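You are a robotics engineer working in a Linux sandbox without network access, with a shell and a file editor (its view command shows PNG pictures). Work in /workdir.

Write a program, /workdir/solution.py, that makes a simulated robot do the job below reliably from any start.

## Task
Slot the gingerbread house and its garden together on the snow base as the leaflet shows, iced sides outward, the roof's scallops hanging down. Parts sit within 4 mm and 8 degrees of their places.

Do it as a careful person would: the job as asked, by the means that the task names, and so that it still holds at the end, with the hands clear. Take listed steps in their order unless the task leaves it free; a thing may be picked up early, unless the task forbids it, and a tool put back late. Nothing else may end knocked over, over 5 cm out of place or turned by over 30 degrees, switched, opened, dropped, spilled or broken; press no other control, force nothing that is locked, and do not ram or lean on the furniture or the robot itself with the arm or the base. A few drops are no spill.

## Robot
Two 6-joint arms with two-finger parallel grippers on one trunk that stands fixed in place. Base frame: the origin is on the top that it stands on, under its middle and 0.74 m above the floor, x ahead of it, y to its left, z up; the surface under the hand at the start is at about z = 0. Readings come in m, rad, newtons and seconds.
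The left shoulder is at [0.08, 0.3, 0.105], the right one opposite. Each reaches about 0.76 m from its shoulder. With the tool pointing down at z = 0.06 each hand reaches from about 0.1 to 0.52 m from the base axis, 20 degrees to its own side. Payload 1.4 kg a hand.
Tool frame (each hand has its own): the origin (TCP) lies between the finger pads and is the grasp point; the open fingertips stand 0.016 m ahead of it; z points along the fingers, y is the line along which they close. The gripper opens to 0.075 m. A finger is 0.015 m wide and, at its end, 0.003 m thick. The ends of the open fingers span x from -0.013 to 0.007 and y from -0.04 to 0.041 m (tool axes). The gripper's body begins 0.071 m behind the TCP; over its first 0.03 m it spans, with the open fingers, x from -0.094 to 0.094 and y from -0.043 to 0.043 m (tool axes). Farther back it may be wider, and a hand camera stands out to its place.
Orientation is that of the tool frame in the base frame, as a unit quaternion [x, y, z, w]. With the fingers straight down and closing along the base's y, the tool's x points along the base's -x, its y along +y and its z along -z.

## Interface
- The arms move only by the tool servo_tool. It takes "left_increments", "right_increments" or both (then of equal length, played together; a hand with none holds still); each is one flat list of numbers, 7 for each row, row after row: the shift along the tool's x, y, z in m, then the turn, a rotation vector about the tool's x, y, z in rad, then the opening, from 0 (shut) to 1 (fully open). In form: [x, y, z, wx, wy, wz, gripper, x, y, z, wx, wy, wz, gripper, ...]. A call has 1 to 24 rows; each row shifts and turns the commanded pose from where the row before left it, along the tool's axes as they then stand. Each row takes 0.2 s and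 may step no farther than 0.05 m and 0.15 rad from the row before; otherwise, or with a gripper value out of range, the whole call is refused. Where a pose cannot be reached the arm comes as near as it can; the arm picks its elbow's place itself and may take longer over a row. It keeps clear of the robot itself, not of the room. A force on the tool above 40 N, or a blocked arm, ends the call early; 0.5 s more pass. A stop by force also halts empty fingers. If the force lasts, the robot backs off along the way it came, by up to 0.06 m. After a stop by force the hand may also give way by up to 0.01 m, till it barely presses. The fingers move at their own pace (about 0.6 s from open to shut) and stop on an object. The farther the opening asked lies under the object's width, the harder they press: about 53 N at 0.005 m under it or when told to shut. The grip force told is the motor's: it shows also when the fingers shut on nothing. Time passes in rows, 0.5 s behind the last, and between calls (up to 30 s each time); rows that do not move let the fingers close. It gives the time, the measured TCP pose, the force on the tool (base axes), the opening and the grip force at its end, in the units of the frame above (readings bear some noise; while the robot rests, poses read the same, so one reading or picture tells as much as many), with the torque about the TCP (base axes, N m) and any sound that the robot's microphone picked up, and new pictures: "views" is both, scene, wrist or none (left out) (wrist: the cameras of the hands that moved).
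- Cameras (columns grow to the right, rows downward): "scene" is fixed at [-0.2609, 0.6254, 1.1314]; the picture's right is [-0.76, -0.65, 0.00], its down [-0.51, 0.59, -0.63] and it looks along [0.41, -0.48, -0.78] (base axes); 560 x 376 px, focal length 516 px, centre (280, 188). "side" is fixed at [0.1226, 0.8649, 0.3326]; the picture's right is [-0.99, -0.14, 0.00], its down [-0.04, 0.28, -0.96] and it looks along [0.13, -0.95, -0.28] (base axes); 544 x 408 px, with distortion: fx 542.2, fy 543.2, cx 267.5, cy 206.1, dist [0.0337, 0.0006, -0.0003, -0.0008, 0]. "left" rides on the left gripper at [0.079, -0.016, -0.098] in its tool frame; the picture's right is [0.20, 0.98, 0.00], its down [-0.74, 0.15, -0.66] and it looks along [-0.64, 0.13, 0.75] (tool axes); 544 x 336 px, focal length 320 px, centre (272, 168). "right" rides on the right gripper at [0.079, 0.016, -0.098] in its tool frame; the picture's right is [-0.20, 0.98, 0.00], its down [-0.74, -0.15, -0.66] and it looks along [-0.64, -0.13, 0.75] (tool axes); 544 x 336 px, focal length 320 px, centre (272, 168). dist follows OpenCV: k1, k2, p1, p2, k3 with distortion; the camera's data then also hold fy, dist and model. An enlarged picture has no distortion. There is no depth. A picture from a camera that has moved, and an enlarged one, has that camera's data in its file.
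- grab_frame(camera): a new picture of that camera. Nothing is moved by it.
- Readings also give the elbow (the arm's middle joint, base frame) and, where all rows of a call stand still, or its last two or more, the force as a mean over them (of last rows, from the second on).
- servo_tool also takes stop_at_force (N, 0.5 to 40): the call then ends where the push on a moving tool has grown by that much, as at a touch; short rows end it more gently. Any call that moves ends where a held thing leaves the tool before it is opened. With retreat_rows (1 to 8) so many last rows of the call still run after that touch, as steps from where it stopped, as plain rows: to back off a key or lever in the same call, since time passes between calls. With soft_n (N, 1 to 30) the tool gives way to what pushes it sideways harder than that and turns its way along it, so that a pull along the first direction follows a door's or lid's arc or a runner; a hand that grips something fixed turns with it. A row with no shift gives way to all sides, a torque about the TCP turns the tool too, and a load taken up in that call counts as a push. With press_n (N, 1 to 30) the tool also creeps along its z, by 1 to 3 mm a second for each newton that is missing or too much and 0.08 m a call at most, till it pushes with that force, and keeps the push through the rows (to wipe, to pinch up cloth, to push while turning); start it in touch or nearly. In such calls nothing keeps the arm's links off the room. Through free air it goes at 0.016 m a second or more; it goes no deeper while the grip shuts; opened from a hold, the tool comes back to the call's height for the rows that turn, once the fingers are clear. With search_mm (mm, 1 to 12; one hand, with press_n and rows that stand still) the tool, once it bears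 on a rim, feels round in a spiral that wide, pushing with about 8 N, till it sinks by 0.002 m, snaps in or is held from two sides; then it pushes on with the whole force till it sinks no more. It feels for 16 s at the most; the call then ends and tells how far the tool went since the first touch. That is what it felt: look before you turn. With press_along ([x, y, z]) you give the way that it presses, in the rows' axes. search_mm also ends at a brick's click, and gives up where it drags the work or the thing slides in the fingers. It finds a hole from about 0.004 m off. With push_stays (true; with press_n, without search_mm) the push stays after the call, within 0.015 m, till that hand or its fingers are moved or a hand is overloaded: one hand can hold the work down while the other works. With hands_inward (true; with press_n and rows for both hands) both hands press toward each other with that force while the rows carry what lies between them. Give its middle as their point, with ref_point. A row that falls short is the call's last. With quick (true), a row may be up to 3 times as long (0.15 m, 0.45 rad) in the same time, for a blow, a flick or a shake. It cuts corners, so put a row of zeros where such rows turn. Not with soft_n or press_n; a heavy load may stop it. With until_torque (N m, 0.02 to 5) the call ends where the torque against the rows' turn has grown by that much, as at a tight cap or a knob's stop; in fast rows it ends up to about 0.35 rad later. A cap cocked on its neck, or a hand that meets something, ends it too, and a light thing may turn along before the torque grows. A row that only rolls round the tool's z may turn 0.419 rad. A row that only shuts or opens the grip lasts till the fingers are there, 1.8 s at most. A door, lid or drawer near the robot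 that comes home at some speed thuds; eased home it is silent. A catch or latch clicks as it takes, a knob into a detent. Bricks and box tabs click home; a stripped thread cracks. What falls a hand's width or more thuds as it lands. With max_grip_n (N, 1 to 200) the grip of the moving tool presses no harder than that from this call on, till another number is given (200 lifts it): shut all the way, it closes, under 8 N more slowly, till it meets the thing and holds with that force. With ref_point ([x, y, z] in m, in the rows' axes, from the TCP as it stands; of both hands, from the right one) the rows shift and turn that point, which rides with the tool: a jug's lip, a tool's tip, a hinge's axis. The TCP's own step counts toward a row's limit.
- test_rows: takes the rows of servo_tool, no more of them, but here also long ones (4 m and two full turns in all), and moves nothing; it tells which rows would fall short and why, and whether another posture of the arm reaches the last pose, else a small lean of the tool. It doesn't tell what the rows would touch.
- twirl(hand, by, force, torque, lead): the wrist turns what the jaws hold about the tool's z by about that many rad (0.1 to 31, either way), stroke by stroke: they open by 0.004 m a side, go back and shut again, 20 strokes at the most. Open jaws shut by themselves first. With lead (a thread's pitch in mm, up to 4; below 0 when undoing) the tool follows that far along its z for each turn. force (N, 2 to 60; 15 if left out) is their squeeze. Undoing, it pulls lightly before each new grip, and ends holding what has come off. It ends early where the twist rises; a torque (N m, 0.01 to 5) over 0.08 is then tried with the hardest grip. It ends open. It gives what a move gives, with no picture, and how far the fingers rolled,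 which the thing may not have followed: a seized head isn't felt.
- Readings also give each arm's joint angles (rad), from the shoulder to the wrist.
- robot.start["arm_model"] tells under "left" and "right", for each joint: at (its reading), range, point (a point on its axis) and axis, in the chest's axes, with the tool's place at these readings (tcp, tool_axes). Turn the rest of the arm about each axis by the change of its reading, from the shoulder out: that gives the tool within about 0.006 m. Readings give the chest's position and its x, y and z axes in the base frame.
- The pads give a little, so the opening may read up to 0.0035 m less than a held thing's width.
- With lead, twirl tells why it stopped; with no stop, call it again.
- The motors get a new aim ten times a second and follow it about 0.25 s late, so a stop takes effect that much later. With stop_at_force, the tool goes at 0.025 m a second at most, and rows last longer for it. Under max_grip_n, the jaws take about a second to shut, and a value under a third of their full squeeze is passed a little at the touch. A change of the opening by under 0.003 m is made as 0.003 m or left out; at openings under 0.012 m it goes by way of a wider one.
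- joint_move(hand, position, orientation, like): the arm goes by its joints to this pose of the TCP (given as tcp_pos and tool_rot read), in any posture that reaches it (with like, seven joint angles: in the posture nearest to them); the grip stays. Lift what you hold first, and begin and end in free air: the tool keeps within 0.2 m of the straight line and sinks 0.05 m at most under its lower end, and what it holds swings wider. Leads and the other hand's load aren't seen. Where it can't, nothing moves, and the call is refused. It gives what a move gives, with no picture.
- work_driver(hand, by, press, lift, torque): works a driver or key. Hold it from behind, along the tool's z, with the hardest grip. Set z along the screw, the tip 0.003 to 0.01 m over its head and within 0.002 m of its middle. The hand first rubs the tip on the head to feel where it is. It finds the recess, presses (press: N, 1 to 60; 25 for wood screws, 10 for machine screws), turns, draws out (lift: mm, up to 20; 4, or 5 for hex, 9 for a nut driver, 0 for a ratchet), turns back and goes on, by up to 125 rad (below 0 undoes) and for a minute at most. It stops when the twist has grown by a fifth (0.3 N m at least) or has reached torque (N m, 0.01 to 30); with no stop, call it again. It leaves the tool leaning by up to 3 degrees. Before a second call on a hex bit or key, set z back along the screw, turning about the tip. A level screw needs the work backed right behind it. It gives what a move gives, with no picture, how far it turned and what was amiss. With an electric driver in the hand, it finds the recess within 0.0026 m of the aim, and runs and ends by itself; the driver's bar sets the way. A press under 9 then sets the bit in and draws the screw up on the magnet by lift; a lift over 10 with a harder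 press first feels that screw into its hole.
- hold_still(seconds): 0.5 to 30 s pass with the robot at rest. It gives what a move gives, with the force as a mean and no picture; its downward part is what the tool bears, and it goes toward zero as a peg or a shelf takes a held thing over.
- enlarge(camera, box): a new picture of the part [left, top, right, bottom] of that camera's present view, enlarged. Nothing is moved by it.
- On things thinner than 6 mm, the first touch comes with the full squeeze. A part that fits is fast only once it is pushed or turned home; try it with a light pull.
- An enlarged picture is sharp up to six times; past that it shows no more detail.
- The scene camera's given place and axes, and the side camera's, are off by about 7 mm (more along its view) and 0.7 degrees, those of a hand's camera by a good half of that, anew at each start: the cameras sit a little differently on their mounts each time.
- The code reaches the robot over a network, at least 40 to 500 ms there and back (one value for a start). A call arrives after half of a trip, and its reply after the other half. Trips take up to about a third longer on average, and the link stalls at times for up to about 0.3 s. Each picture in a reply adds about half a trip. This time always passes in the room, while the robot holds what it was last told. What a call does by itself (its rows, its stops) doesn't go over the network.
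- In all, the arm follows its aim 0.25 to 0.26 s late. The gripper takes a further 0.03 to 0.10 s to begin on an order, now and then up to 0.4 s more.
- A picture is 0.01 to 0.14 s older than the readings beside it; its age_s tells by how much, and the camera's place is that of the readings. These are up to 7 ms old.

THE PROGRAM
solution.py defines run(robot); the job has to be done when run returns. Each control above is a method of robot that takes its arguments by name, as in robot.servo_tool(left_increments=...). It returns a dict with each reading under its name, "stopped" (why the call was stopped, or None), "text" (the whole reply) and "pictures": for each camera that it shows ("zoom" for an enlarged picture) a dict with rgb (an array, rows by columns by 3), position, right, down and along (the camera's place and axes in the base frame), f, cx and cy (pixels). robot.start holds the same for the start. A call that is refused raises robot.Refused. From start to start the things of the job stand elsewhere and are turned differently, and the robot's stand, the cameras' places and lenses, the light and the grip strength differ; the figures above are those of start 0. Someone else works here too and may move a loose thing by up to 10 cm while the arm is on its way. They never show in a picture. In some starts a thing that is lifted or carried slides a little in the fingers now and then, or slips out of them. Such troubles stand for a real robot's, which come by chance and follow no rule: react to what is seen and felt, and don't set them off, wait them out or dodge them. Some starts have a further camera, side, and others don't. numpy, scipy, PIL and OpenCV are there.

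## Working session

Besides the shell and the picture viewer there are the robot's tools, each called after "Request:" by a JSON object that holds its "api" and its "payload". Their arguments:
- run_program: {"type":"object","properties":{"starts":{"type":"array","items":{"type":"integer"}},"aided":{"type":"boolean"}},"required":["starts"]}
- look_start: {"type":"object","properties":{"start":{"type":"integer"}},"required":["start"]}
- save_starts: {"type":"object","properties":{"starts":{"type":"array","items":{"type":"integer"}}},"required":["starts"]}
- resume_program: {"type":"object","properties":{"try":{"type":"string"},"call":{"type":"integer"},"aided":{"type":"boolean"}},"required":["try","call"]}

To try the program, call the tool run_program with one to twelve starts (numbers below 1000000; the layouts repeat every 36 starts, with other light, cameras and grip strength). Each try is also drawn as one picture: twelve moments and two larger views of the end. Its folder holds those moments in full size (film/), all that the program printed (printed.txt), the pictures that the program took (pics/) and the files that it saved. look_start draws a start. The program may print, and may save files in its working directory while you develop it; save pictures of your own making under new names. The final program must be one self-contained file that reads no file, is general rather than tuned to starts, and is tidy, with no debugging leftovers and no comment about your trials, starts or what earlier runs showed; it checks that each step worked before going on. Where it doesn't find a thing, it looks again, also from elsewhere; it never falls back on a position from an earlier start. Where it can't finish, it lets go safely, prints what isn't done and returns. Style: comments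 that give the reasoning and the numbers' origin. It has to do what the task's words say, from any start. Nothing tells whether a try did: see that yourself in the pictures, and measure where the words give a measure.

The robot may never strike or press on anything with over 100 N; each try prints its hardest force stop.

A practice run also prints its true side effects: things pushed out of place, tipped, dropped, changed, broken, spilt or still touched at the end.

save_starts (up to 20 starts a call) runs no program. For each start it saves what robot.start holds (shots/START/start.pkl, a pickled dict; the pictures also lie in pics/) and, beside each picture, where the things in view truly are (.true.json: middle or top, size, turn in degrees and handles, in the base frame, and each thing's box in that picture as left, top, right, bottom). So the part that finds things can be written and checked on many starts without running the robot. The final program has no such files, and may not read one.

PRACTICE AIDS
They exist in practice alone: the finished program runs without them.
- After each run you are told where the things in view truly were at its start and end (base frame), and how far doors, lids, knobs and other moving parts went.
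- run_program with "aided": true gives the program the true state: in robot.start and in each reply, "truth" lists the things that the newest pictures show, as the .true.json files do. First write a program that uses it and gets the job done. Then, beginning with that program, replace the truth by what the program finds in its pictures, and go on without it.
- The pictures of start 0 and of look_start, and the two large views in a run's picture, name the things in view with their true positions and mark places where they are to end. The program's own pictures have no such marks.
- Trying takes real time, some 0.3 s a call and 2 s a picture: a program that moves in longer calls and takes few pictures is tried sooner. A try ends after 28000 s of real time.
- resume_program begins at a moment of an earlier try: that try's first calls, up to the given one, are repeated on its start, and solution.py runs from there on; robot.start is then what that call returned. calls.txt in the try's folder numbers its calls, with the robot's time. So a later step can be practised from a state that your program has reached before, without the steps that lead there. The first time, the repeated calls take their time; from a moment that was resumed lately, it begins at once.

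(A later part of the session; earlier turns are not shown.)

```bash
cd /workdir/dev; cat model.py plan.py; cat lg.sh; sed -n 80,160p dbg.py
```

```text
from vision import *
#--
# ---------------------------------------------------------------------------------------------------------------
# The kit. Sizes are in mm, measured in enlarged pictures. The kit's frame has z = 0 on the table, x toward the
# leaflet and y to the left. A flat part's frame has its origin in the middle of its foot, z up, the icing toward -x.
# ---------------------------------------------------------------------------------------------------------------
FRONT = np.array([[0, 0, -1.0], [-1, 0, 0], [0, 1, 0]])  # (right, up, out of the iced side) in a part's frame
HOUSE_X, HOUSE_Y, SNOW_Z, SLOT_Z, MAT_Z, RACK_Z = 395, 25, 27, 17, 9, 12
SLOPE, LUG, SHOULDER = 114.8, 62.1, 106.3  # a gable's slope is |u| + v = SLOPE, from the lug up to the shoulder


def at(x, y, z, yaw=0.0):
    return shift(np.array([x, y, z]) / 1000) @ turn(2, np.radians(yaw))


def plate(outline, *piping, colour='icing'):
    shape = Shape().prism([outline], -3.5, 3.5, 'ginger', FRONT, bevel=0.45)
    for points in piping:
        shape.line(np.array(points, float), 3.9, 2.0, colour, FRONT)
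    return shape.done()


def gable(*piping):
    half = [(38.7, 0), (40.7, 2), (40.7, 32), (49.3, 32), (49.3, 2), (51.3, 0), (65, 0), (65, 45.3), (73.6, 54), (68.6, 59),
            (LUG, SLOPE - LUG), (SLOPE - SHOULDER, SHOULDER), (5, SHOULDER), (5, 115.5), (2.5, 118)]
    wave = np.array([(9, 101), (14, 93.5), (20, 90), (25, 82.5), (30.5, 79.5), (35.5, 72), (41, 69), (46.5, 60.5), (52, 57.5)])
    return plate(mirrored(half), wave, wave * (-1, 1), *piping)


def ridge_strip():
    shape = Shape().prism([rect(-75, 75, -18, 18)] + [rect(x - 4.5, x + 4.5, -5.8, 5.8) for x in (-52, 52)], 0, 8, 'ginger')
    for x in (-31, 31):
        shape.prism([circle(x, 0, 12.3, 16), circle(x, 0, 9.7, 16)], 8, 14, 'icing')
    return shape.prism([rect(-13.5, 13.5, -13.5, 13.5), rect(-10.7, 10.7, -10.7, 10.7)], 8, 14, 'icing').done()


def snow_base():
    slots = [(x, HOUSE_Y + side * y, a, b) for side in (-1, 1)
             for x, y, a, b in ((HOUSE_X, 45, 70.8, 4.25), (288, 72, 4.25, 10.8), (238, 60, 4.25, 30.8), (302, 26, 5.75, 5.75))]
    holes = [circle(x, y, a) if a == b else rect(x - a, x + a, y - b, y + b) for x, y, a, b in slots]
    shape = Shape().prism([rect(220, 480, -85, 135)] + holes, MAT_Z, SNOW_Z, 'snow', inside='hollow')
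    for x, y, a, b in slots:
        shape.face(np.c_[rect(x - a, x + a, y - b, y + b), np.full(4, SLOT_Z)], 'hollow')
        rim = rect(x - a - 2.0, x + a + 2.0, y - b - 2.0, y + b + 2.0)
        shape.line(np.vstack([rim, rim[:1]]), SNOW_Z + 0.1, 1.5, 'rim')
    for k in range(5):
        shape.patch(circle(236 + 21 * k, HOUSE_Y - 4 * (-1) ** k, 8, 16), SNOW_Z + 0.25, 'dot')
    return shape.done()


# Racks: middle, half length, half length of the slot.
RACKS = ([(x, 250, 84, 76.7) for x in (240, 310, 390, 465)] + [(x, -200, 84, 76.7) for x in (400, 475)]
         + [(320, y, 38, 11.8) for y in (-155, -240)] + [(240, y, 38, 31.7) for y in (-155, -245)])


def board():
    shape = Shape().box(210, 500, -395, 445, 0, 8, 'wood').box(214, 496, -391, 441, 8, MAT_Z, 'mat')
    for x, y, length, slot in RACKS:
        hole = rect(x - 4.3, x + 4.3, y - slot, y + slot)
        shape.prism([rect(x - 12, x + 12, y - length, y + length), hole], MAT_Z, 21, 'wood')
        shape.face(np.c_[hole, np.full(4, RACK_Z)], 'wood')
    shape.prism([rect(367, 473, -359, -331)] + [circle(x, -345, 5.75) for x in (385, 455)], MAT_Z, 27, 'wood')
    for x in (260, 340):
        shape.box(x - 5, x + 5, 367, 417, MAT_Z, 19, 'wood')
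    return shape.done()


SHAPES = dict(
    wall=plate(mirrored([(70, 0), (70, 70), (58.3, 70), (56.3, 68), (56.3, 40), (47.7, 40), (47.7, 68), (45.7, 70)]),
               *[[(u + d, 26), (u + d, 50)] for u in (-22, 22) for d in (-11, 0, 11)],
               *[[(u - 11, v), (u + 11, v)] for u in (-22, 22) for v in (26, 38, 50)]),
    door=gable(np.vstack([[(16, 2)], circle(0, 36.4, 16, 9, 0, np.pi), [(-16, 2)]])),
    window=gable(circle(0, 50.5, 16, 17, 0, 2 * np.pi), [(-16, 50.5), (16, 50.5)], [(0, 34.5), (0, 66.5)]),
    roof=plate(rect(-75, 75, 0, 66), *[circle(u, 63.2 - 13.5 * row, 9.2, 5, np.pi, 2 * np.pi) for row in range(4)
                                       for u in np.arange(-54 - 9 * (row % 2), 64, 18)]),
    tree=plate(mirrored([(10, 0), (10, 17), (27, 17), (12, 37), (21, 37), (7, 55), (13.5, 55), (0, 76)]),
               [(0, 69), (-7, 58), (7, 49), (-14, 40), (12, 30), (-19, 20)], colour='green'),
    man=plate(mirrored([(10, 0), (10, 12), (16, 13), (18, 19), (11, 31), (11, 37), (22, 36), (25, 41), (22, 46), (5.5, 49),
                        *circle(0, 59, 10, 6, -0.9, np.pi / 2).round(2)]), [(-19, 36), (-19, 44)], [(19, 36), (19, 44)]),
    fence=plate(mirrored([(30, 0), (30, 30), (24, 36), (18, 30), (12, 36), (6, 30), (0, 36)]),
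                *[[(u, 14), (u, 32)] for u in range(-24, 25, 12)]),
    ridge=ridge_strip(),
    stick=Shape().lathe([(3.8, 0), (5, 1.3), (5, 58.7), (3.8, 60)], 'icing').done(),
    gumdrop=Shape().lathe([(7.5, 0), (8.9, 1.5), (8.9, 12), (6, 19.5), (1.5, 20.7)], 'red').done(),
    chimney=Shape().prism([rect(-9.9, 9.9, -9.9, 9.9)], 0, 30.3, 'cocoa').prism([rect(-9.9, 9.9, -9.9, 9.9)], 30.3, 36, 'icing', bevel=0.9).done(),
    base=snow_base(), board=board())
SKINS = {kind: SHAPES[kind].skin() for kind in SHAPES if kind not in ('base', 'board')}

RACKED = [('wall', at(240, 250, RACK_Z)), ('wall', at(310, 250, RACK_Z)), ('roof', at(390, 250, RACK_Z)),
          ('roof', at(465, 250, RACK_Z)), ('door', at(400, -200, RACK_Z)), ('window', at(475, -200, RACK_Z)),
          ('tree', at(320, -155, RACK_Z)), ('man', at(320, -240, RACK_Z)), ('fence', at(240, -155, RACK_Z)),
          ('fence', at(240, -245, RACK_Z)), ('ridge', at(300, 392, 19)), ('stick', at(385, -345, RACK_Z)),
          ('stick', at(455, -345, RACK_Z))]
SWEETS = ('gumdrop', 'gumdrop', 'chimney')  # these are strewn about

# A map of the table (m), and the height of the bare kit on it.
GRID = np.stack(np.meshgrid(np.arange(0.07, 0.58, 0.002), np.arange(-0.5, 0.53, 0.002), indexing='ij'), -1)
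GROUND = np.max([(outside(loop, GRID.reshape(-1, 2)) < 0) * top for kind in ('base', 'board')
                 for loop, bottom, top, frame in SHAPES[kind].solids], 0).reshape(GRID.shape[:2])


def grounded(poses, points):
    """The poses, each lowered or raised till these points of a part just touch the ground."""
    points = move(poses, points)
    cells = np.clip(np.rint((points[..., :2] - GRID[0, 0]) / 0.002).astype(int), 0, np.array(GROUND.shape) - 1)
    return shift(np.outer((GROUND[cells[..., 0], cells[..., 1]] - points[..., 2]).max(1), (0, 0, 1))) @ poses


def camera_mount(hand):
    """The hand camera's pose in the tool's frame, from the robot's data sheet."""
    s = SIDE[hand]
    axes = np.array([(0.2 * s, 0.98, 0), (-0.74, 0.15 * s, -0.66), (-0.64, 0.13 * s, 0.75)]).T
    return pose(Rot.from_matrix(axes).as_matrix(), (0.079, -0.016 * s, -0.098))


# A finger is a wedge, fitted to its outline in the hand camera. Rows: z, x from, x to, y from, y to (tool's frame).
FINGER = np.array([(-54, -78, 6.5, 3.2, 25.3), (-45, -61.4, 6.5, 2.9, 21.1), (-30, -45, 6.6, 1.8, 14.5), (-16, -32.1, 6.8, 0.8, 8.2),
                   (-4, -21, 6.6, 0, 5.6), (6, -11.9, 6.8, -0.3, 3.7), (14, -4, 6.6, -0.3, 2.3), (16, -3.5, 5.3, 0.3, 1.9)])


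def finger(side):
    rings = [np.array([(x1, y0, z), (x1, y1, z), (x0, min(y0 + 3, y1), z), (x0, y0, z)])[::side] * (1, side, 1)
             for z, x0, x1, y0, y1 in FINGER]
    return Shape().loft(rings, 'finger', -1).box(-97, 7, *sorted((side * 3.2, side * 26)), -70, -54, 'unknown', False).done()


FINGERS = {side: finger(side) for side in (1, -1)}

# What the arms must keep off: table, back wall, right wall, its foam panel, the cabinet, and the room that the leaflet
# may take (it leans back by 23 degrees or more and stands up to 50 mm to either side).
UPRIGHT = np.array([[1, 0, 0], [0, 0, -1], [0, 1, 0]])  # the frame of an outline in x and z
ROOM = (Shape().box(-50, 720, -505, 540, -100, 0, 'table').box(725, 900, -700, 900, 0, 900, 'unknown')
        .box(-200, 900, -700, -545, 0, 900, 'unknown').box(-200, 260, -700, -495, 0, 900, 'unknown')
        .box(290, 900, 580, 900, 0, 205, 'unknown')
        .prism([[(515, 0), (760, 0), (760, 290), (638, 290)]], -310, 240, 'unknown', UPRIGHT).done())
# The camera pole, in the robot's frame.
POLE = (Shape().box(-45, 45, -45, 45, 0, 70, 'unknown')
        .prism([[(-25, 0), (25, 0), (-42, 500), (-92, 500)]], -25, 25, 'unknown', UPRIGHT).done())
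from arm import *
from scipy.sparse.csgraph import dijkstra
from scipy.spatial.distance import cdist
#--
# ---------------------------------------------------------------------------------------------------------------
# Planning: clearances, routes and grasps.
# ---------------------------------------------------------------------------------------------------------------
RANDOM = np.random.default_rng(0)  # shared, so that a second try goes another way
LEEWAY = 0.014  # the open fingers are this much wider than what they are to take
LEVERS = np.array([0.42, 0.42, 0.38, 0.28, 0.22, 0.13])  # about how far (m) the hand's outermost bits go per rad


class Balls:
    """An arm that stands still, as an obstacle for the other. The robot itself stops its arms short of each other,
    so the balls are made larger than life."""

    def __init__(self, middles, radii):
        self.middles, self.radii = middles, radii + 0.012
        self.corners = np.vstack([middles - self.radii[:, None], middles + self.radii[:, None]])

    def distance(self, points, within):
        result = np.full(len(points), np.inf)
        large = self.radii > 0.02
        for group in filter(np.any, (large, ~large)):
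            middles, radii = self.middles[group], self.radii[group]
            rows = (np.maximum(middles.min(0) - points, points - middles.max(0)).max(1) < within + radii.max()).nonzero()[0]
            for chunk in np.array_split(rows, len(rows) // 20000 + 1):
                result[chunk] = np.minimum(result[chunk], (cdist(points[chunk], middles) - radii).min(1))
        return result


def gaps(points, radii, things, most=0.02):
    """The least gap, up to `most`, between the things and each set of balls (the last two axes of `points`)."""
    flat, radii = points.reshape(-1, 3), np.broadcast_to(radii, points.shape[:-1]).ravel()
    within, gap = radii + most, np.full(len(flat), float(most))
    lows, highs = (flat - within[:, None]).T.copy(), (flat + within[:, None]).T.copy()
    for thing in things:
        box = move(thing.T, thing.shape.corners)
        near = ((lows < box.max(0)[:, None]) & (highs > box.min(0)[:, None])).all(0).nonzero()[0]
        if len(near):
            gap[near] = np.minimum(gap[near], thing.shape.distance(move(inv(thing.T), flat[near]), within[near]) - radii[near])
    return gap.reshape(points.shape[:-1]).min(-1)


def clearance(arm, q, opening, things, load=None, most=0.02, sway=0.0):
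    """The least gap for each row of joint angles. `load`: points in the tool's frame that ride along."""
    if not len(q):
        return np.zeros(0)
    points, radii = arm.balls(q, opening, sway)
    if load is not None:
        points, radii = np.concatenate([points, move(arm.frames(q)[:, 6], load)], 1), np.r_[radii, np.zeros(len(load))]
    # The first five balls are the arm's own foot and upper arm. The robot stops the hand some way short of them.
    hand = np.r_[len(LINK_BALLS):len(LINK_BALLS) + 16, len(LINK_BALLS) + 16:len(radii):5]
    own = np.linalg.norm(points[:, hand, None] - points[:, None, :5], axis=3) - radii[hand, None] - radii[:5]
    return np.minimum(gaps(points[:, 2:], radii[2:], things, most), own.min((1, 2)) - 0.015)


def span(a, b):
    return np.linalg.norm((b - a) * LEVERS, axis=-1)


def route(arm, goal, things, load, margin=0.012):
    """Corners of a short free way in joint space, or None. Edges of a random map are tested only when they are wanted."""
    def gap(q):
        return clearance(arm, q, arm.opening, things, load, margin + 0.001)
    ends = np.array([arm.q, goal])
    end_gaps = gap(ends)
    end_gaps -= 0.001 + 0.25 * np.abs(end_gaps)
    # Most ways go up, across and down, so each map has the ends raised by the shoulder, and drawn in by the elbow.
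    lifts = np.array([(0, -up, bend * up, -0.5 * bend * up, 0, 0) for up in (0.07, 0.15, 0.3, 0.5, 0.8) for bend in (0, 0.7)])
    # Short ways are tried first. A large map has too many of those, so small ones are drawn again and again.
    for count in (0, *[25] * 6, *[60] * 6):
        nodes = ends[0] + RANDOM.uniform(-0.1, 1.1, (count, 1)) * (ends[1] - ends[0])
        nodes += RANDOM.standard_normal((count, 6)) * RANDOM.uniform(0.02, 0.16, (count, 1)) / np.maximum(LEVERS, 0.25)
        nodes[:, 1] -= RANDOM.uniform(0, 0.5, count)
        nodes = np.vstack([*(ends[:, None] + lifts * (RANDOM.uniform(0.5, 1.3, lifts.shape) if count else 1)), nodes])
        nodes = nodes[slack(nodes) > 0.06]
        nodes = np.vstack([ends, nodes[gap(nodes) > margin]])
        cost = span(nodes[:, None], nodes) + 0.03
        free = np.zeros(cost.shape, bool)
        for _ in range(150):
            length, previous = dijkstra(cost, indices=0, return_predecessors=True)
            if np.isinf(length[1]):
                break
            way = [1]
            while way[0]:
                way.insert(0, previous[way[0]])
            for i, j in zip(way, way[1:]):
                if not free[i, j]:
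                    q = np.linspace(nodes[i], nodes[j], int(cost[i, j] / 0.009))
                    # An end may be tighter than the margin; the way has to widen from there.
                    wanted = np.minimum(margin, (end_gaps + 0.06 * span(q[:, None], ends)).min(1))
                    if (gap(q) < wanted).any():
                        cost[i, j] = cost[j, i] = np.inf
                        break
                    free[i, j] = free[j, i] = True
            else:
                return nodes[way]
    return None


class Grasps:
    """All ways to hold a kind of part. `poses[k, c]` is the tool in the part's frame for grasp c, turned by the part's
    k-th symmetry. `cost` favours a grip over the part's middle, where a push from below doesn't swivel it."""

    def __init__(self, kind):
        shape = SHAPES[kind]
        self.symmetries = turn(2, np.arange(0, 2 * np.pi - 0.01, 2 * np.pi / dict(stick=24, gumdrop=24, chimney=4, ridge=2).get(kind, 1)))
        across_x, across_z = turn(2, np.pi / 2), turn(0, np.pi / 2)
        # A pinch: its middle (mm), a turn that brings y to its direction, its width, how far (mm) ahead of the TCP, a cost.
        if kind == 'stick':
            pinches = [((0, 0, z), np.eye(4), 10, ahead, abs(z - 42) / 60) for z in (26, 34, 42, 50) for ahead in (6, 12)]
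        elif kind == 'gumdrop':
            pinches = [((0, 0, z), np.eye(4), 17, ahead, 0.0) for z in (9, 12) for ahead in (9, 13)]
        elif kind == 'chimney':
            pinches = [((0, 0, z), np.eye(4), 20, ahead, 0.0) for z in (14, 20, 26) for ahead in (7, 12)]
        elif kind == 'ridge':
            # The roofs come up close under it, so the shallower the grip, the more the hand may lean.
            pinches = [((x, 0, z), np.eye(4), 36, ahead, abs(x) / 40 + (z - 4) / 8)
                       for x in range(-60, 61, 10) for z, ahead in ((4, 8), (5, 13), (7, 13))]
            pinches += [((x, y, 4), across_z, 8, 11, 2 + abs(x) / 40) for x in (-67, 67) for y in (-10, 0, 10)]
        else:
            grid = np.stack(np.meshgrid(np.arange(-66, 67, 6), np.arange(6, 118, 6)), -1).reshape(-1, 2)
            inside = -outside(shape.solids[0][0] * 1000, grid)
            pinches = [((0, -u, v), across_x, 7, 7, abs(u) / 30 + max(0, 9 - deep) / 4)
                       for (u, v), deep in zip(grid, inside) if deep > 4.9]
        rolls = (turn(1, np.radians(np.arange(0, 360, 15)))[:, None] @ turn(2, np.array([0, np.pi]))).reshape(-1, 4, 4)
        poses = np.concatenate([shift(np.array(p) / 1000) @ axis @ rolls @ shift(0, 0, -ahead / 1000) for p, axis, _, ahead, _ in pinches])
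        width, ahead, cost = (np.repeat([pinch[k] for pinch in pinches], len(rolls)) for k in (2, 3, 4))
        # How far the part reaches back between the fingers: the hand has to back off that much to come free.
        back = -move(inv(poses), SKINS[kind])
        depth = np.where((back[..., 0] > -0.012) & (back[..., 0] < 0.03 + np.maximum(back[..., 2], 0)), back[..., 2], -1).max(1)
        keep = (depth < 0.05) & (back[..., 2].max(1) < 0.075)
        self.poses, self.width, self.back = self.symmetries[:, None] @ poses[keep], width[keep] / 1000, depth[keep] + 0.026
        self.cost = cost[keep] + np.maximum(depth[keep] - 0.015, 0) * 25
        self.opening = self.width + LEEWAY


def grasp_costs(arm, tools, back, opening, place, things, strict=True):
    """What it costs this arm to take or leave a part at each pose of its tool (inf: it can't). The part is to go
    straight up out of the place, and the open hand straight back. A plan is `strict`, to leave room for an uneven grip."""
    there, withdrawn, risen = q = arm.joints(np.array([tools, arm.withdrawn(tools, back), shift(0, 0, place.rise) @ tools]))
    room = slack(q).min(0)
    cost = np.where(room > (0.05 if strict else 0.02), 8 * np.maximum(0.2 - room, 0) + 0.4 * (1 + tools[..., 2, 2]), np.inf)
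    for width in np.unique(opening):
        for step, shut in ((there, 0), (there, LEEWAY), (withdrawn, 0), ((there + withdrawn) / 2, 0), (risen, LEEWAY)):
            rows = np.isfinite(cost) & (opening == width)
            gap = clearance(arm, step[rows], width - shut, things, most=0.008)
            cost[rows] += np.where(gap > (0.001 if strict else 0), (0.008 - gap) ** 2 * 25000, np.inf)
        # The hand tilts by up to 3 degrees while it aims, so near the house its back is better off with more room.
        rows = np.isfinite(cost) & (opening == width) & (place.name not in ('origin', 'rest'))
        cost[rows] += 300 * (0.005 - clearance(arm, there[rows], width - LEEWAY, things, most=0.005, sway=0.055))
    # Nothing should stand between the hand camera and the fingers.
    rows = np.isfinite(cost)
    sight = move(tools[rows], np.outer(np.arange(0.1, 0.8, 0.04), arm.eye[:3, 3]))
    cost[rows] += 1.5 * (gaps(sight, np.zeros(1), things, most=0.003) < 0.002)
    return cost
#!/bin/bash
# usage: lg.sh rundir from to [extra grep -v pattern] -> condensed log between calls
awk -F'[][ ]' -v a=${2:-0} -v b=${3:-99999} '/^\[[0-9]/{n=$2} n>=a&&n<=b' /workdir/runs/$1*/log.txt | grep -v "^      \|\] fit\|CHECKP\|! next_leg\|> fill\|> deliver${4:+\|$4}" | sed -E 's/ +/ /g; s/\[ /[/g; s/ \]/]/g; s/ EMPTY//; s/^\[([0-9]+) [0-9]+\]/\1/' | cut -c1-150
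    say('polish',NF[0],focus.thing.name,'%.2f'%r,'x%d'%len(FITS),show(focus.thing.T));save_fit(f,NF[0]);return r
def show(T): return '%s %s'%(T[:3,3]*1e3,Rot.from_matrix(T[:3,:3]).as_euler('xyz',degrees=True))
def install(): Cell.fit=fit_;Cell.polish=polish_
def checkpoint(obj,tag):
    dump((CALLS[0],obj),'c_%s.pkl'%tag);say('CHECKPOINT',tag,'call',CALLS[0])
def resume(path,robot):
    n,obj=load(path,robot);MARK[0]=CALLS[0]=n;return obj
def onethread():
    import ctypes,warnings,resource
    warnings.showwarning=lambda m,c,f,l,*a: say('WARN',m,l)
    say({k:v for k,v in os.environ.items() if 'THREAD' in k},os.cpu_count())
    cv2.setNumThreads(1)
        lib=ctypes.CDLL(path)
        for n in ('scipy_openblas_set_num_threads64_','scipy_openblas_set_num_threads','openblas_set_num_threads64_','openblas_set_num_threads'):
            if hasattr(lib,n): getattr(lib,n)(1)
_print=print
def print(*a,**k):
    if 'file' not in k: say('PRINT',*a)
    _print(*a,**k)
def guarded(main):
    def run(robot):
        install();onethread()
        try: main(Rec(robot))
        except Cap: say('CAP');print('CAP')
        except Exception: say(traceback.format_exc());print(traceback.format_exc()[-600:])
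        say('END cpu %.0f'%time.process_time())
        pickle.dump(LOG,open('calls.pkl','wb'))
    return run

def trace(cls,*names):
    for n in names:
        def wrap(f,n=n):
            def g(self,*a,**k):
                c=CALLS[0]
                try: r=f(self,*a,**k)
                except Exception as e:
                    say('  !',n,type(e).__name__,[getattr(x,'name',x) for x in e.args],traceback.format_exc() if isinstance(e,ValueError) else '');raise
                arm=self if isinstance(self,Arm) else a[0] if a and isinstance(a[0],Arm) else a[0].arm if a and isinstance(a[0],Leg) else None
                t=''
                if arm is not None:
                    t=arm.hand+' tcp '+show(arm.tool())+' open %.1f F%.1f'%(arm.opening*1e3,arm.squeeze)
                    if arm.held and PLACE:
                        P=arm.tool()@arm.seat;G=PLACE[0].goal();tips=TIPS[PLACE[0].kind]
                        t=arm.hand[0]+' tips %s rot %s F%.1f f%s'%(np.array2string(((move(P,tips)-move(G,tips))*1e3).ravel()),np.degrees(twist(P@inv(G))[3:]),arm.squeeze,arm.force)
                elif a and isinstance(a[0],Thing): t=a[0].name+' '+show(a[0].T)
                elif a and isinstance(a[0],Place): t=a[0].name+' '+(show(a[0].part.T) if a[0].part else 'EMPTY')
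                out='' if r is None or isinstance(r,(dict,Fit,View)) else r.name if isinstance(r,Place) else '%.2f'%r if isinstance(r,float) else r
                if n=='spot': out='%.2f %s'%(r[0],show(r[1]));t=a[0].name
                if isinstance(r,Leg): out='%s %s -> %s grasp %s w%.0f'%(r.arm.hand,show(r.part.T),r.place.name+' '+show(r.place.T),show(r.grasp),r.width*1e3)
                say('  >',n,'(%d)'%(CALLS[0]-c),t,out)
                return r
            return g
        setattr(cls,n,wrap(getattr(cls,n)))
PLACE=[]
def full_trace():
    trace(Builder,'next_leg','approach','take','look','bring','insert','deliver','inspect','confirm','fill','spot','find','likeness','review','straighten','lift','mesh')
    trace(Arm,'pinch','dip')
    t0=Arm.settle
    def settle(s,T,p,*a):
        c=CALLS[0];r=t0(s,T,p,*a);say('  settle (%d)'%(CALLS[0]-c),r*1e3,a);return r
    Arm.settle=settle
    s0=Arm.slide
    def slide(s,T,*a):
        r=s0(s,T,*a);m=np.linalg.norm((s.tool()-T)[:3,3])
        if m>.004: say('SLIDEMISS %.1f'%(m*1e3),s.hand,s.held and s.held.name,s.force)
        return r
    Arm.slide=slide
    b0=Builder.bring
    def bring(s,leg,place,*a): PLACE[:]=[place];return b0(s,leg,place,*a)
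    Builder.bring=bring
    c0=Builder.carry
    def carry(s,leg): del PLACE[:];return c0(s,leg)
    Builder.carry=carry
    f0=Builder.fill
    def fill(s,place):
        MARK[0]=CALLS[0];say('=====',place.name);checkpoint((s,),'%02d'%s.places.index(place));return f0(s,place)
    Builder.fill=fill
```

```bash
cd /workdir/dev; grep -n "=====\|PRINT" ../runs/061_start3/log.txt | head -40; grep -n "=====\|PRINT" ../runs/061_start15/log.txt | head -40;  grep -n "=====\|PRINT" ../runs/061_start18/log.txt | head -40
```

```text
14:[46 75] ===== left wall
76:[116 359] ===== right wall
110:[168 460] ===== window gable
237:[317 774] ===== door gable
307:[397 958] ===== left roof
382:[491 1205] ===== right roof
428:[542 1315] ===== ridge
477:[593 1412] ===== back gumdrop
525:[656 1561] ===== front gumdrop
593:[752 1748] ===== chimney
600:[759 1764] PRINT chimney: the chimney is not where it should be
646:[812 1851] ===== left stick
685:[870 1969] ===== right stick
724:[927 2139] PRINT right stick: no free way
726:[927 2139] ===== tree
760:[978 2275] ===== man
799:[1037 2398] ===== left fence
833:[1087 2486] ===== right fence
890:[1158 2640] PRINT right stick: the stick is not where it should be
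897:[1158 2641] ===== right stick
928:[1196 2746] PRINT right stick: no part was found that a hand can take there
951:[1214 2788] ===== right stick
954:[1214 2796] PRINT right stick: no part was found that a hand can take there
977:[1232 2835] ===== right stick
980:[1232 2844] PRINT right stick: no part was found that a hand can take there
1002:[1255 2894] PRINT Not done: right stick
14:[44 74] ===== left wall
81:[133 357] ===== right wall
119:[178 450] ===== window gable
217:[304 709] ===== door gable
284:[380 914] ===== left roof
363:[500 1196] ===== right roof
409:[546 1283] ===== ridge
458:[596 1385] ===== back gumdrop
498:[656 1529] ===== front gumdrop
566:[749 1712] ===== chimney
607:[802 1816] ===== left stick
627:[832 1884] PRINT left stick: the stick is not where it should be
677:[904 2059] ===== right stick
680:[904 2068] PRINT right stick: no part was found that a hand can take there
682:[904 2068] ===== tree
718:[958 2205] ===== man
756:[1016 2321] ===== left fence
793:[1062 2474] ===== right fence
797:[1064 2495] PRINT right fence: out of reach
851:[1130 2646] ===== right stick
854:[1130 2655] PRINT right stick: no part was found that a hand can take there
879:[1151 2701] ===== right stick
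882:[1151 2710] PRINT right stick: no part was found that a hand can take there
906:[1169 2751] ===== right stick
909:[1169 2760] PRINT right stick: no part was found that a hand can take there
932:[1189 2807] PRINT Not done: right stick
14:[44 71] ===== left wall
107:[178 440] ===== right wall
145:[225 528] ===== window gable
243:[342 755] ===== door gable
324:[419 920] ===== left roof
401:[515 1154] ===== right roof
447:[565 1270] ===== ridge
497:[618 1365] ===== back gumdrop
500:[618 1390] PRINT back gumdrop: no part was found that a hand can take there
502:[618 1390] ===== front gumdrop
505:[618 1431] PRINT front gumdrop: no part was found that a hand can take there
507:[618 1431] ===== chimney
575:[708 1618] ===== left stick
716:[1040 2367] PRINT CAP
```

View /workdir/runs/061_start18/film.png

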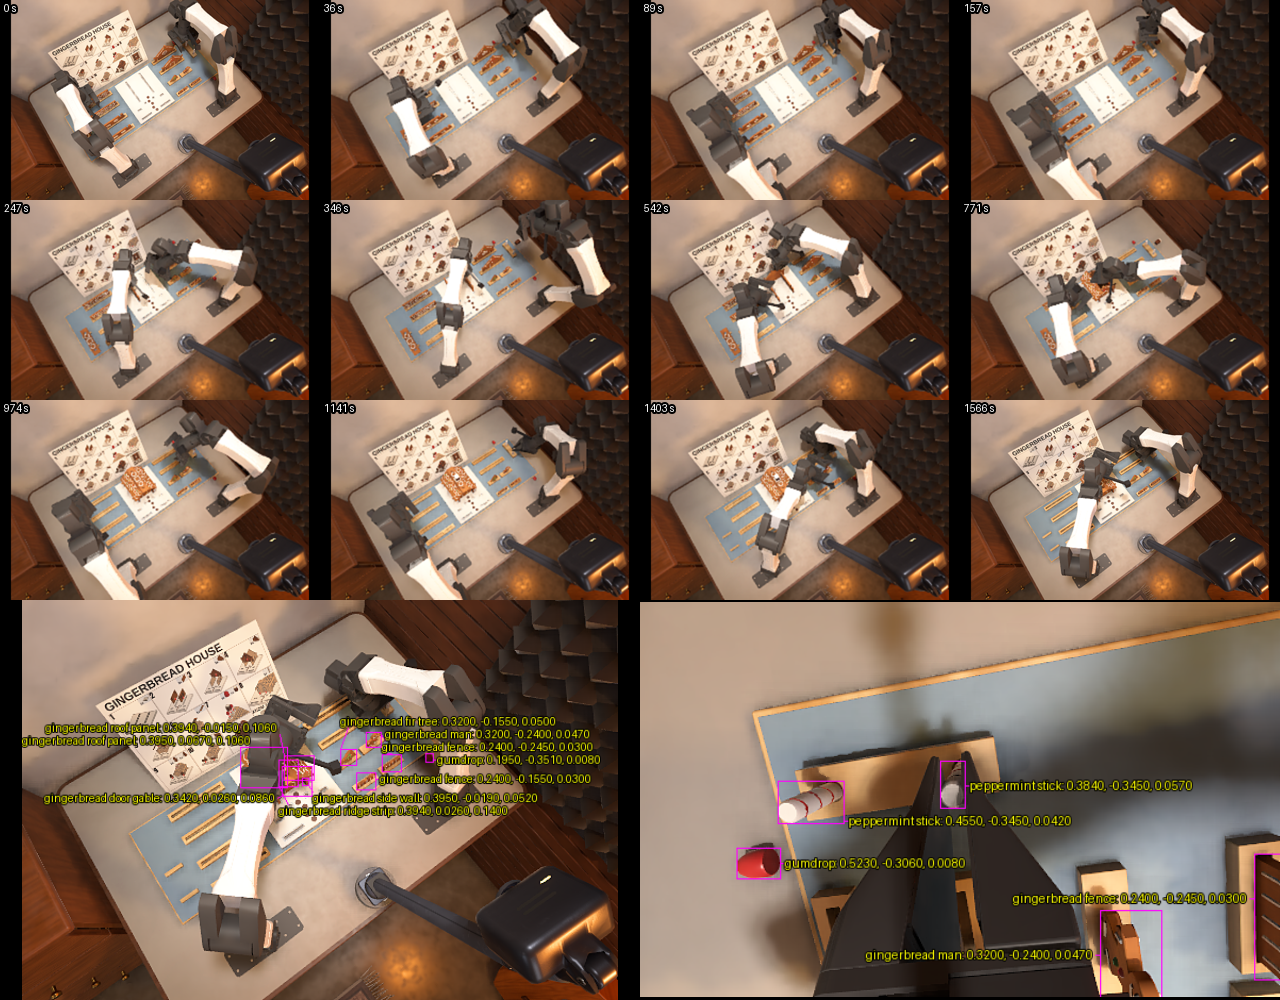

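```bash
cd /workdir/dev; sed -n 1,14p ../runs/061_start18/log.txt | cut -c1-170 | head -5; grep -n "find\|spot" ../runs/061_start18/log.txt | cut -c1-170 | head -20; sed -n 497,507p ../runs/061_start18/log.txt | cut -c1-200; ./lg.sh 061_start18 708 1040 | head -120
```

```text
[0 0] {'OPENBLAS_NUM_THREADS': '1', 'OMP_NUM_THREADS': '1'} 2
[4 7] fit 1 0.6s x1 share 0.00 | left f320 0.88 d[-3.   5.4  3.   2.4 -3.2 11.9]
[8 12] fit 2 0.2s x1 share 0.00 | right f320 0.78 d[-3.9  6.7  6.9 -1.  46.6  1.6]
[11 16] fit 3 0.3s x1 share 0.00 | left f320 0.94 d[-0.2 -1.  -1.5  8.2  2.3 -1.1]
[14 21] fit 4 0.2s x1 share 0.00 | left f320 0.87 d[ 0.6 -0.1 -1.1 -3.8  9.3 -1.4]
16:[44 77]   > spot (0) gumdrop 0.72 [ 519.3 -306.2    0. ] [ 0.   0.  43.5]
19:[51 101]   > spot (0) gumdrop 0.70 [ 520.  -305.6    0. ] [  0.    0.  -24.6]
22:[51 117]   > spot (0) gumdrop 0.54 [ 188.6 -356.6    8.8] [-35.7  90.    0. ]
26:[59 152]   > spot (0) gumdrop 0.69 [ 205.4 -351.7    8.8] [-176.3   90.     0. ]
28:[59 153]   > find (15) gumdrop [ 205.4 -352.1    8.7] [-149.9   90.    24.8] True
29:[59 170]   > spot (0) gumdrop 0.70 [ 520.2 -305.4    0. ] [  0.    0.  -26.2]
32:[67 206]   > spot (0) gumdrop 0.75 [ 511.2 -306.5    8.8] [-3.3 90.   0. ]
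34:[67 206]   > find (8) gumdrop [ 511.9 -306.4    8.7] [-32.   90.  -28.9] True
35:[67 219]   > spot (0) chimney 0.68 [ 443.5 -411.3    9.9] [104.9  90.    0. ]
38:[73 246]   > spot (0) chimney 0.77 [ 438.9 -409.7    9.9] [88.2 90.   0. ]
40:[73 246]   > find (6) chimney [ 438.6 -407.8   10.1] [ 17.4  89.7 -71.2] True
[618 1365] ===== back gumdrop
[618 1365] CHECKPOINT 07 call 618
[618 1390]   > next_leg (0) back gumdrop EMPTY 
[618 1390] PRINT back gumdrop: no part was found that a hand can take there
[618 1390]   > fill (0) back gumdrop EMPTY 
[618 1390] ===== front gumdrop
[618 1390] CHECKPOINT 08 call 618
[618 1431]   > next_leg (0) front gumdrop EMPTY 
[618 1431] PRINT front gumdrop: no part was found that a hand can take there
[618 1431]   > fill (0) front gumdrop EMPTY 
[618 1431] ===== chimney
708 > inspect (3) right tcp [396.3 -11.8 164.7] [89. 87.4 179.2] open 33.8 F0.1 
708 ===== left stick
708 > next_leg (0) left stick right [385. -345. 12.] [0. 0. 0.] -> left stick [302. 51. 17.] [0. 0. 0.] grasp [-2.1 -2.1 47.2] [180. -30. 45.] w10
716 > likeness (0) stick [385.1 -345.2 12.] [0. 0.2 0.] 0.14
717 settle (1) [0.1 0.4 -0.3 -2.1 -5.4 -0.5] (0.002, 3)
717 > approach (9) right tcp [369.8 -360.3 91.3] [-179.7 -30.2 44.9] open 23.8 F0.1 
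720 settle (1) [-0. -0.7 -0.2 2.4 0.3 -0.] (0.0012,)
721 > pinch (1) right tcp [383.8 -347.7 59.3] [179.9 -29.9 45.] open 9.5 F0.2 0.20
723 > pinch (1) right tcp [383.6 -347.6 59.2] [179.9 -29.9 45.] open 9.5 F1.4 1.40
725 > pinch (1) right tcp [383.6 -347.6 59.2] [179.9 -29.9 45.] open 8.6 F32.1 32.10
725 > take (8) right tcp [383.6 -347.6 59.2] [179.9 -29.9 45.] open 8.6 F32.1 
726 > lift (1) right tcp [383.3 -347.6 86.5] [-179.9 -29.9 44.7] open 8.6 F32.2 
727 REPLY stopped in row 5 (right hand): the held thing left the tool; the commanded pose is now the measured one []
728 ! bring Stopped ['stopped in row 5 (right hand): the held thing left the tool; the commanded pose is now the measured one'] 
739 > look (3) r tips [-0.7 0.7 21.8 -0.7 0.7 21.8] rot [0. 0.6 0.1] F49.6 f[-0.1 -0.8 0.1] 0.13
744 SEATJUMP 123 [-3.3 0. -3. -0.1 30.9 -0.] share 0.61
744 > look (3) r tips [-3.2 2.1 22.8 -3.2 2.1 22.8] rot [-0.8 -0.9 0.2] F49.7 f[-0.1 0. 0.2] 0.61
744 > bring (16) r tips [-3.2 2.1 22.8 -3.2 2.1 22.8] rot [-0.8 -0.9 0.2] F49.7 f[-0.1 0. 0.2] 
745 settle (0) [-1. -0.6 -0.5 0.3 -5.9 -0.6] (0.002, 3)
749 > look (3) r tips [0.1 -0.9 16.6 0.1 -0.9 16.6] rot [-0.1 0.1 0.] F50.2 f[-1.1 -0.3 -0.2] 0.54
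762 > look (3) r tips [-0. 0.4 16.4 -0. 0.4 16.4] rot [0.2 0.2 0.] F50.4 f[0.6 -0.2 -0.3] 0.51
768 > dip (1) r tips [-0.2 -0.7 10.6 -0.2 -0.7 10.6] rot [-0.6 0.5 0.] F50.8 f[-1.8 -4.3 3.] 
771 > look (3) r tips [-0.2 -0.7 10.6 -0.2 -0.7 10.6] rot [-0.6 0.5 0.] F50.8 f[-1.8 -4.3 3.] 0.39
772 settle (0) [-0.4 0.2 0. -0.4 -2.8 -0.8] (0.002, 3)
776 > look (3) r tips [0.3 0.5 18. 0.3 0.5 18.] rot [0.1 -0.2 -0.] F50.1 f[-0.3 1.1 -1.] 0.57
789 > look (3) r tips [0. 0.7 17.5 0. 0.7 17.5] rot [0.2 -0.1 -0.1] F50.0 f[0.4 0.9 0.4] 0.54
800 > dip (1) r tips [0.3 -1.2 10.7 0.3 -1.2 10.7] rot [-1. -0.1 0.] F50.3 f[-1.8 -4.9 2.6] 
803 > look (3) r tips [0.3 -1.2 10.7 0.3 -1.2 10.7] rot [-1. -0.1 0.] F50.3 f[-1.8 -4.9 2.6] 0.37
804 settle (0) [-0.5 0. 0.4 -0. -3.8 0.9] (0.002, 3)
808 > look (3) r tips [-0.2 -0.1 17.6 -0.2 -0.1 17.6] rot [-0.1 -0.1 -0.] F49.9 f[-0.1 -0.2 -0.2] 0.59
821 > look (3) r tips [-0.2 0.5 17.6 -0.2 0.5 17.6] rot [0.1 0. 0.] F50.0 f[-0.5 1.9 1.] 0.56
832 > dip (1) r tips [-0.2 -0.3 11.1 -0.2 -0.3 11.1] rot [-0.7 0.2 0.1] F49.2 f[-1. -2.4 3.5] 
835 > look (3) r tips [0. -0.4 11.2 0. -0.4 11.2] rot [-0.8 0. 0.1] F49.2 f[-1. -2.4 3.5] 0.42
836 settle (0) [0.4 -0.1 -0.5 2.2 -1.8 2.9] (0.002, 3)
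840 > look (3) r tips [-0.7 0.3 17.2 -0.7 0.3 17.2] rot [0.1 0.4 0.] F49.6 f[0.4 0.2 0.2] 0.45
853 > look (3) r tips [-0.1 0.4 17.4 -0.1 0.4 17.4] rot [0.1 0.1 0.1] F49.2 f[-0.2 -0.5 -0.1] 0.51
864 > dip (1) r tips [0.1 -0.5 11.8 0.1 -0.5 11.8] rot [-0.7 0.2 0.] F50.4 f[-2. -4.7 3.2] 
867 > look (3) r tips [0.1 -0.6 12.3 0.1 -0.6 12.3] rot [-0.7 0.2 0.] F50.4 f[-2. -4.7 3.2] 0.44
868 > insert (124) r tips [0.3 -0.9 22.8 0.3 -0.9 22.8] rot [-0.2 -0.1 -0.1] F49.6 f[-0.4 1.1 -2.3] False
881 > look (3) r tips [1.3 2.1 29.5 1.3 2.1 29.5] rot [-0.6 -0.2 0.3] F50.5 f[-0.3 1.3 0.7] 0.64
881 > bring (13) r tips [1.3 2.1 29.5 1.3 2.1 29.5] rot [-0.6 -0.2 0.3] F50.5 f[-0.3 1.3 0.7] 
883 settle (1) [-0.1 -1. -1.2 0.9 -2.3 -0.8] (0.002, 3)
887 > look (3) r tips [-0.8 0. 20.9 -0.8 0. 20.9] rot [0.2 -0. -0.] F50.2 f[0. 0. -0.8] 0.59
900 > look (3) r tips [0.1 0.2 20.2 0.1 0.2 20.2] rot [0.3 -0.3 -0.] F50.2 f[-1.2 0.1 -0.9] 0.57
911 > dip (1) r tips [-1. -0.5 13.1 -1. -0.5 13.1] rot [-0.1 1. 0.] F49.8 f[-3.8 1.1 3.9] 
914 > look (3) r tips [-0.9 -0.3 12.9 -0.9 -0.3 12.9] rot [-0.1 0.9 0.] F49.8 f[-3.8 1.1 3.9] 0.63
915 SLIDEMISS 10.0 right stick [2.5 5.6 12.3]
918 > look (3) r tips [0.1 -1.1 11.8 0.1 -1.1 11.8] rot [-1. 0.4 0.4] F50.2 f[2.5 5.6 12.3] 0.56
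919 SLIDEMISS 10.6 right stick [2.4 5.7 12.9]
922 > look (3) r tips [0.1 -1.1 11.6 0.1 -1.1 11.6] rot [-1.2 0.4 0.6] F49.9 f[2.4 5.7 12.9] 0.56
923 settle (0) [0.3 0.4 -0.8 0.2 -2. 1.1] (0.002, 3)
927 > look (3) r tips [-0.3 -0.4 20.7 -0.3 -0.4 20.7] rot [-0.1 0.2 -0.] F49.6 f[-0.4 0.5 0.] 0.62
940 > look (3) r tips [0.6 0.9 19.6 0.6 0.9 19.6] rot [0.5 -0.1 -0.1] F50.1 f[1.2 0.7 -0.2] 0.59
951 > dip (1) r tips [-0.6 0.5 12.8 -0.6 0.5 12.8] rot [0.2 1.1 -0.1] F49.5 f[-2.5 0.3 4.7] 
954 > look (3) r tips [-0.6 0.6 12.7 -0.6 0.6 12.7] rot [0.3 1. -0.1] F49.5 f[-2.5 0.3 4.7] 0.61
955 SLIDEMISS 11.2 right stick [3.9 2.5 6.2]
958 > look (3) r tips [0.2 -1.2 13. 0.2 -1.2 13.] rot [-1.2 -0.6 0.5] F50.1 f[3.9 2.5 6.2] 0.57
959 settle (0) [0.5 0.2 -1.4 -3.4 -0.4 -2.1] (0.002, 3)
963 > look (3) r tips [-0.4 -0.2 20.7 -0.4 -0.2 20.7] rot [-0.1 -0. 0.] F50.4 f[-1.4 1. -0.9] 0.57
976 > look (3) r tips [0.7 -0.2 20.1 0.7 -0.2 20.1] rot [-0.2 -0.3 -0.] F49.8 f[0.6 0.1 0.1] 0.63
987 > dip (1) r tips [-0.4 0.1 12.7 -0.4 0.1 12.7] rot [-0.3 1. -0.] F49.3 f[-3.2 -0.6 4.3] 
990 > look (3) r tips [-0.4 0.2 12.6 -0.4 0.2 12.6] rot [-0.2 1. -0.] F49.3 f[-3.2 -0.6 4.3] 0.64
991 SLIDEMISS 11.1 right stick [3.7 2.8 6.9]
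994 > look (3) r tips [0.4 0.1 12.6 0.4 0.1 12.6] rot [0.1 -0.8 0.1] F50.2 f[3.7 2.8 6.9] 0.67
996 settle (1) [0.2 0. 0.3 0.7 1.3 -0.7] (0.002, 3)
1000 > look (3) r tips [0.1 0.2 22.6 0.1 0.2 22.6] rot [0.2 -0. -0.1] F49.7 f[0. -0.8 0.5] 0.62
1013 > look (3) r tips [0.8 0.2 22.3 0.8 0.2 22.3] rot [0.3 -0.3 -0.1] F50.1 f[-0.3 -0.3 0.1] 0.60
1024 > dip (1) r tips [-0.6 -0.4 12.9 -0.6 -0.4 12.9] rot [-0.1 1.3 -0.1] F50.2 f[-3.3 0. 4.6] 
1027 > look (3) r tips [-0.6 -0.4 12.9 -0.6 -0.4 12.9] rot [0.2 1.2 -0.1] F50.2 f[-3.3 0. 4.6] 0.63
1028 SLIDEMISS 11.2 right stick [3.1 2.2 5.2]
1031 > look (3) r tips [0.5 -1. 12.9 0.5 -1. 12.9] rot [-0.5 -0.6 0.6] F49.9 f[3.1 2.2 5.2] 0.55
1032 > insert (151) r tips [-0.2 0.7 28.5 -0.2 0.7 28.5] rot [-0.1 0.2 0.1] F50.0 f[0.3 -0.5 -2.6] False
1040 CAP
1040 PRINT CAP
1040 END cpu 283
```

```bash
cd /workdir/dev; ./lg.sh 061_start15 802 905 | head -80; echo; ./lg.sh 061_start3 870 930 | head -60
```

```text
802 > inspect (3) right tcp [376.3 25.5 199.5] [175.7 31.8 177.6] open 33.8 F0.1 
802 ===== left stick
802 > next_leg (0) left stick right [385. -345. 12.] [0. 0. 0.] -> left stick [302. 51. 17.] [0. 0. 0.] grasp [0.8 2.9 47.2] [-180. -30. -105.] w10
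812 settle (2) [0.8 -0. -0.2 -1.7 4. -2.2] (0.002, 3)
812 > approach (10) right tcp [389. -323.2 91.1] [-176.8 -29. -106.5] open 23.8 F0.0 
815 settle (1) [0.4 -0. -1.1 1.3 -1.7 -0.3] (0.0012,)
816 > pinch (1) right tcp [384.9 -342.6 59.2] [-179.2 -29.7 -105.4] open 9.6 F0.5 0.50
818 > pinch (1) right tcp [385. -342.5 59.9] [-179.2 -29.7 -105.4] open 9.6 F1.6 1.60
820 > pinch (1) right tcp [385. -342.5 59.9] [-179.2 -29.7 -105.4] open 8.9 F34.3 34.30
820 > take (8) right tcp [385. -342.5 59.9] [-179.2 -29.7 -105.4] open 8.9 F34.3 
821 > lift (1) right tcp [383.2 -343.3 90.8] [-179.2 -29.8 -105.2] open 9.4 F0.2 
830 ! look Lost ['stick'] 
830 ! bring Lost ['stick'] 
830 ! deliver Lost ['stick'] 
832 PRINT left stick: the stick is not where it should be
844 WARN Gimbal lock detected. Setting third angle to zero since it is not possible to uniquely determine all angles. 1616
844 > spot (0) stick 0.30 [241.1 133.8 31.2] [-124.5 90. 0.]
850 WARN Gimbal lock detected. Setting third angle to zero since it is not possible to uniquely determine all angles. 1620
850 > spot (0) stick 0.47 [221.8 137.7 13.9] [-93.4 90. 0.]
850 WARN Gimbal lock detected. Setting third angle to zero since it is not possible to uniquely determine all angles. 1621
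850 polish 131 stick 0.15 x2 [221.8 137.7 13.9] [-93.4 90. 0.]
850 > spot (0) stick 0.39 [270.3 165.8 13.9] [158.5 90. 0.]
856 > spot (0) stick 0.51 [214.9 197.8 13.9] [79. 90. 0.]
856 polish 134 stick 0.57 x2 [217.2 199.1 11.8] [23. 89.9 -65.4]
856 > find (24) stick [217.2 199.1 11.8] [23. 89.9 -65.4] True
856 > next_leg (24) left stick right [455. -345. 12.] [0. 0. 0.] -> left stick [302. 51. 17.] [0. 0. 0.] grasp [0. 3. 47.2] [-180. -30. -90.] w10
866 settle (2) [0.2 -0.5 0.7 -1.8 1.3 -0.7] (0.002, 3)
866 > approach (10) right tcp [454. -322.5 92.1] [-179.5 -29.9 -90.2] open 24.2 F0.0 
869 settle (1) [0.6 -0.3 -0.7 7.3 0.9 3.8] (0.0012,)
870 > pinch (1) right tcp [454.4 -340.8 58.2] [-179. -30. -90.5] open 9.5 F5.2 5.20
870 > take (4) right tcp [454.4 -340.8 58.2] [-179. -30. -90.5] open 9.5 F5.2 
871 > lift (1) right tcp [454.4 -341. 85.8] [-179.2 -30. -90.4] open 9.5 F4.9 
882 > look (3) r tips [-3.1 0.2 21.1 -3.1 0.2 21.1] rot [-0. 1.2 -0.2] F5.2 f[-0.3 0.4 -0.8] 0.74
882 > bring (11) r tips [-3.1 0.2 21.1 -3.1 0.2 21.1] rot [-0. 1.2 -0.2] F5.2 f[-0.3 0.4 -0.8] 
883 SLIDEMISS 4.1 right stick [1.3 6. -0.7]
886 settle (3) [1.3 -0.8 -2.7 8.1 -2.6 4.2] (0.002, 3)
890 > look (3) r tips [0.4 -0.7 14.5 0.4 -0.7 14.5] rot [-0.5 -0. -0.] F5.1 f[1.2 0.1 0.] 0.20
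895 > look (3) r tips [0.2 0.5 14.2 0.2 0.5 14.2] rot [-0.2 0.1 -0.] F5.4 f[1. 0.8 -0.4] 0.21
896 > dip (1) r tips [-0.2 -0.5 4.9 -0.2 -0.5 4.9] rot [-1.2 0.5 -0.] F5.3 f[-0.3 -1.5 0.7] 
899 > look (3) r tips [-0.2 -0.5 4.9 -0.2 -0.5 4.9] rot [-1.2 0.5 -0.] F5.3 f[-0.3 -1.5 0.7] 0.12
899 > insert (17) r tips [-0.2 -0.5 4.9 -0.2 -0.5 4.9] rot [-1.2 0.5 -0.] F5.3 f[-0.3 -1.5 0.7] True
904 > inspect (3) right tcp [283.4 62.9 99.] [-177.4 -28.8 -31.1] open 23.5 F0.1 
904 ===== right stick
904 > next_leg (0) right stick 
904 PRINT right stick: no part was found that a hand can take there
904 ===== tree
904 > next_leg (0) tree right [320. -155. 12.] [0. 0. 0.] -> tree [288. 97. 17.] [0. 0. 0.] grasp [-0. -1.8 66.8] [-180. 15. -90.] w7

870 > inspect (3) right tcp [280.9 54.9 90.1] [179.4 -29.4 -14.7] open 24.2 F0.1 
870 ===== right stick
870 > next_leg (0) right stick right [455. -345. 12.] [0. 0. 0.] -> right stick [302. -1. 17.] [0. 0. 0.] grasp [-0.4 -1.5 47.8] [180. -15. 75.] w10
880 settle (1) [0.4 -0.9 0.1 3.2 0.1 3.1] (0.002, 3)
880 > approach (10) right tcp [452.6 -356.6 96.8] [179.6 -15. 75.2] open 24.2 F0.1 
884 settle (2) [0.3 0.9 -0.3 -5.2 1.3 0.8] (0.0012,)
885 > pinch (1) right tcp [455.9 -346.6 61.2] [179.8 -15.1 75.2] open 9.4 F3.9 3.90
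885 > take (5) right tcp [455.9 -346.6 61.2] [179.8 -15.1 75.2] open 9.4 F3.9 
886 > lift (1) right tcp [455.6 -346.2 87.7] [-179.8 -15.1 75.] open 9.4 F4.5 
898 SEATJUMP 146 [-2.9 -0.5 -0.1 2.8 28.5 0.4] share 0.62
898 > look (3) r tips [-2.8 -0.9 19.7 -2.8 -0.9 19.7] rot [-0.9 -1.1 0.2] F4.6 f[1.5 1.1 0.9] 0.62
898 > bring (12) r tips [-2.8 -0.9 19.7 -2.8 -0.9 19.7] rot [-0.9 -1.1 0.2] F4.6 f[1.5 1.1 0.9] 
899 settle (0) [-0.3 -0.5 -0.6 1.5 3.3 -2.6] (0.002, 3)
903 > look (3) r tips [-1. -2. 13.8 -1. -2. 13.8] rot [-0.2 0.5 -0.1] F4.6 f[-0.4 0.3 -0.1] 0.60
914 > look (3) r tips [0.1 0.5 13.6 0.1 0.5 13.6] rot [0.3 0.2 -0.2] F4.6 f[-0.1 -0.6 0.2] 0.47
915 > dip (1) r tips [-0.4 -0.8 6.7 -0.4 -0.8 6.7] rot [-0.6 0.6 -0.1] F4.7 f[-0.9 -0.9 0.5] 
918 > look (3) r tips [-0.1 -0.8 6.2 -0.1 -0.8 6.2] rot [-0.4 0.9 -0.1] F4.7 f[-0.9 -0.9 0.5] 0.56
919 SLIDEMISS 4.2 right stick [1.8 4.9 3.4]
922 > look (3) r tips [0.3 -0.9 5.1 0.3 -0.9 5.1] rot [-0.2 -0.2 -0.] F4.5 f[1.8 4.9 3.4] 0.53
922 > insert (24) r tips [0.3 -0.9 5.1 0.3 -0.9 5.1] rot [-0.2 -0.2 -0.] F4.5 f[1.8 4.9 3.4] True
927 ! confirm NoWay ['no free way'] 
927 ! inspect NoWay ['no free way'] 
927 PRINT right stick: no free way
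927 ===== tree
927 > next_leg (0) tree left [320. -155. 12.] [0. 0. 0.] -> tree [288. 97. 17.] [0. 0. 0.] grasp [0. 1.8 66.8] [180. 15. 90.] w7
```

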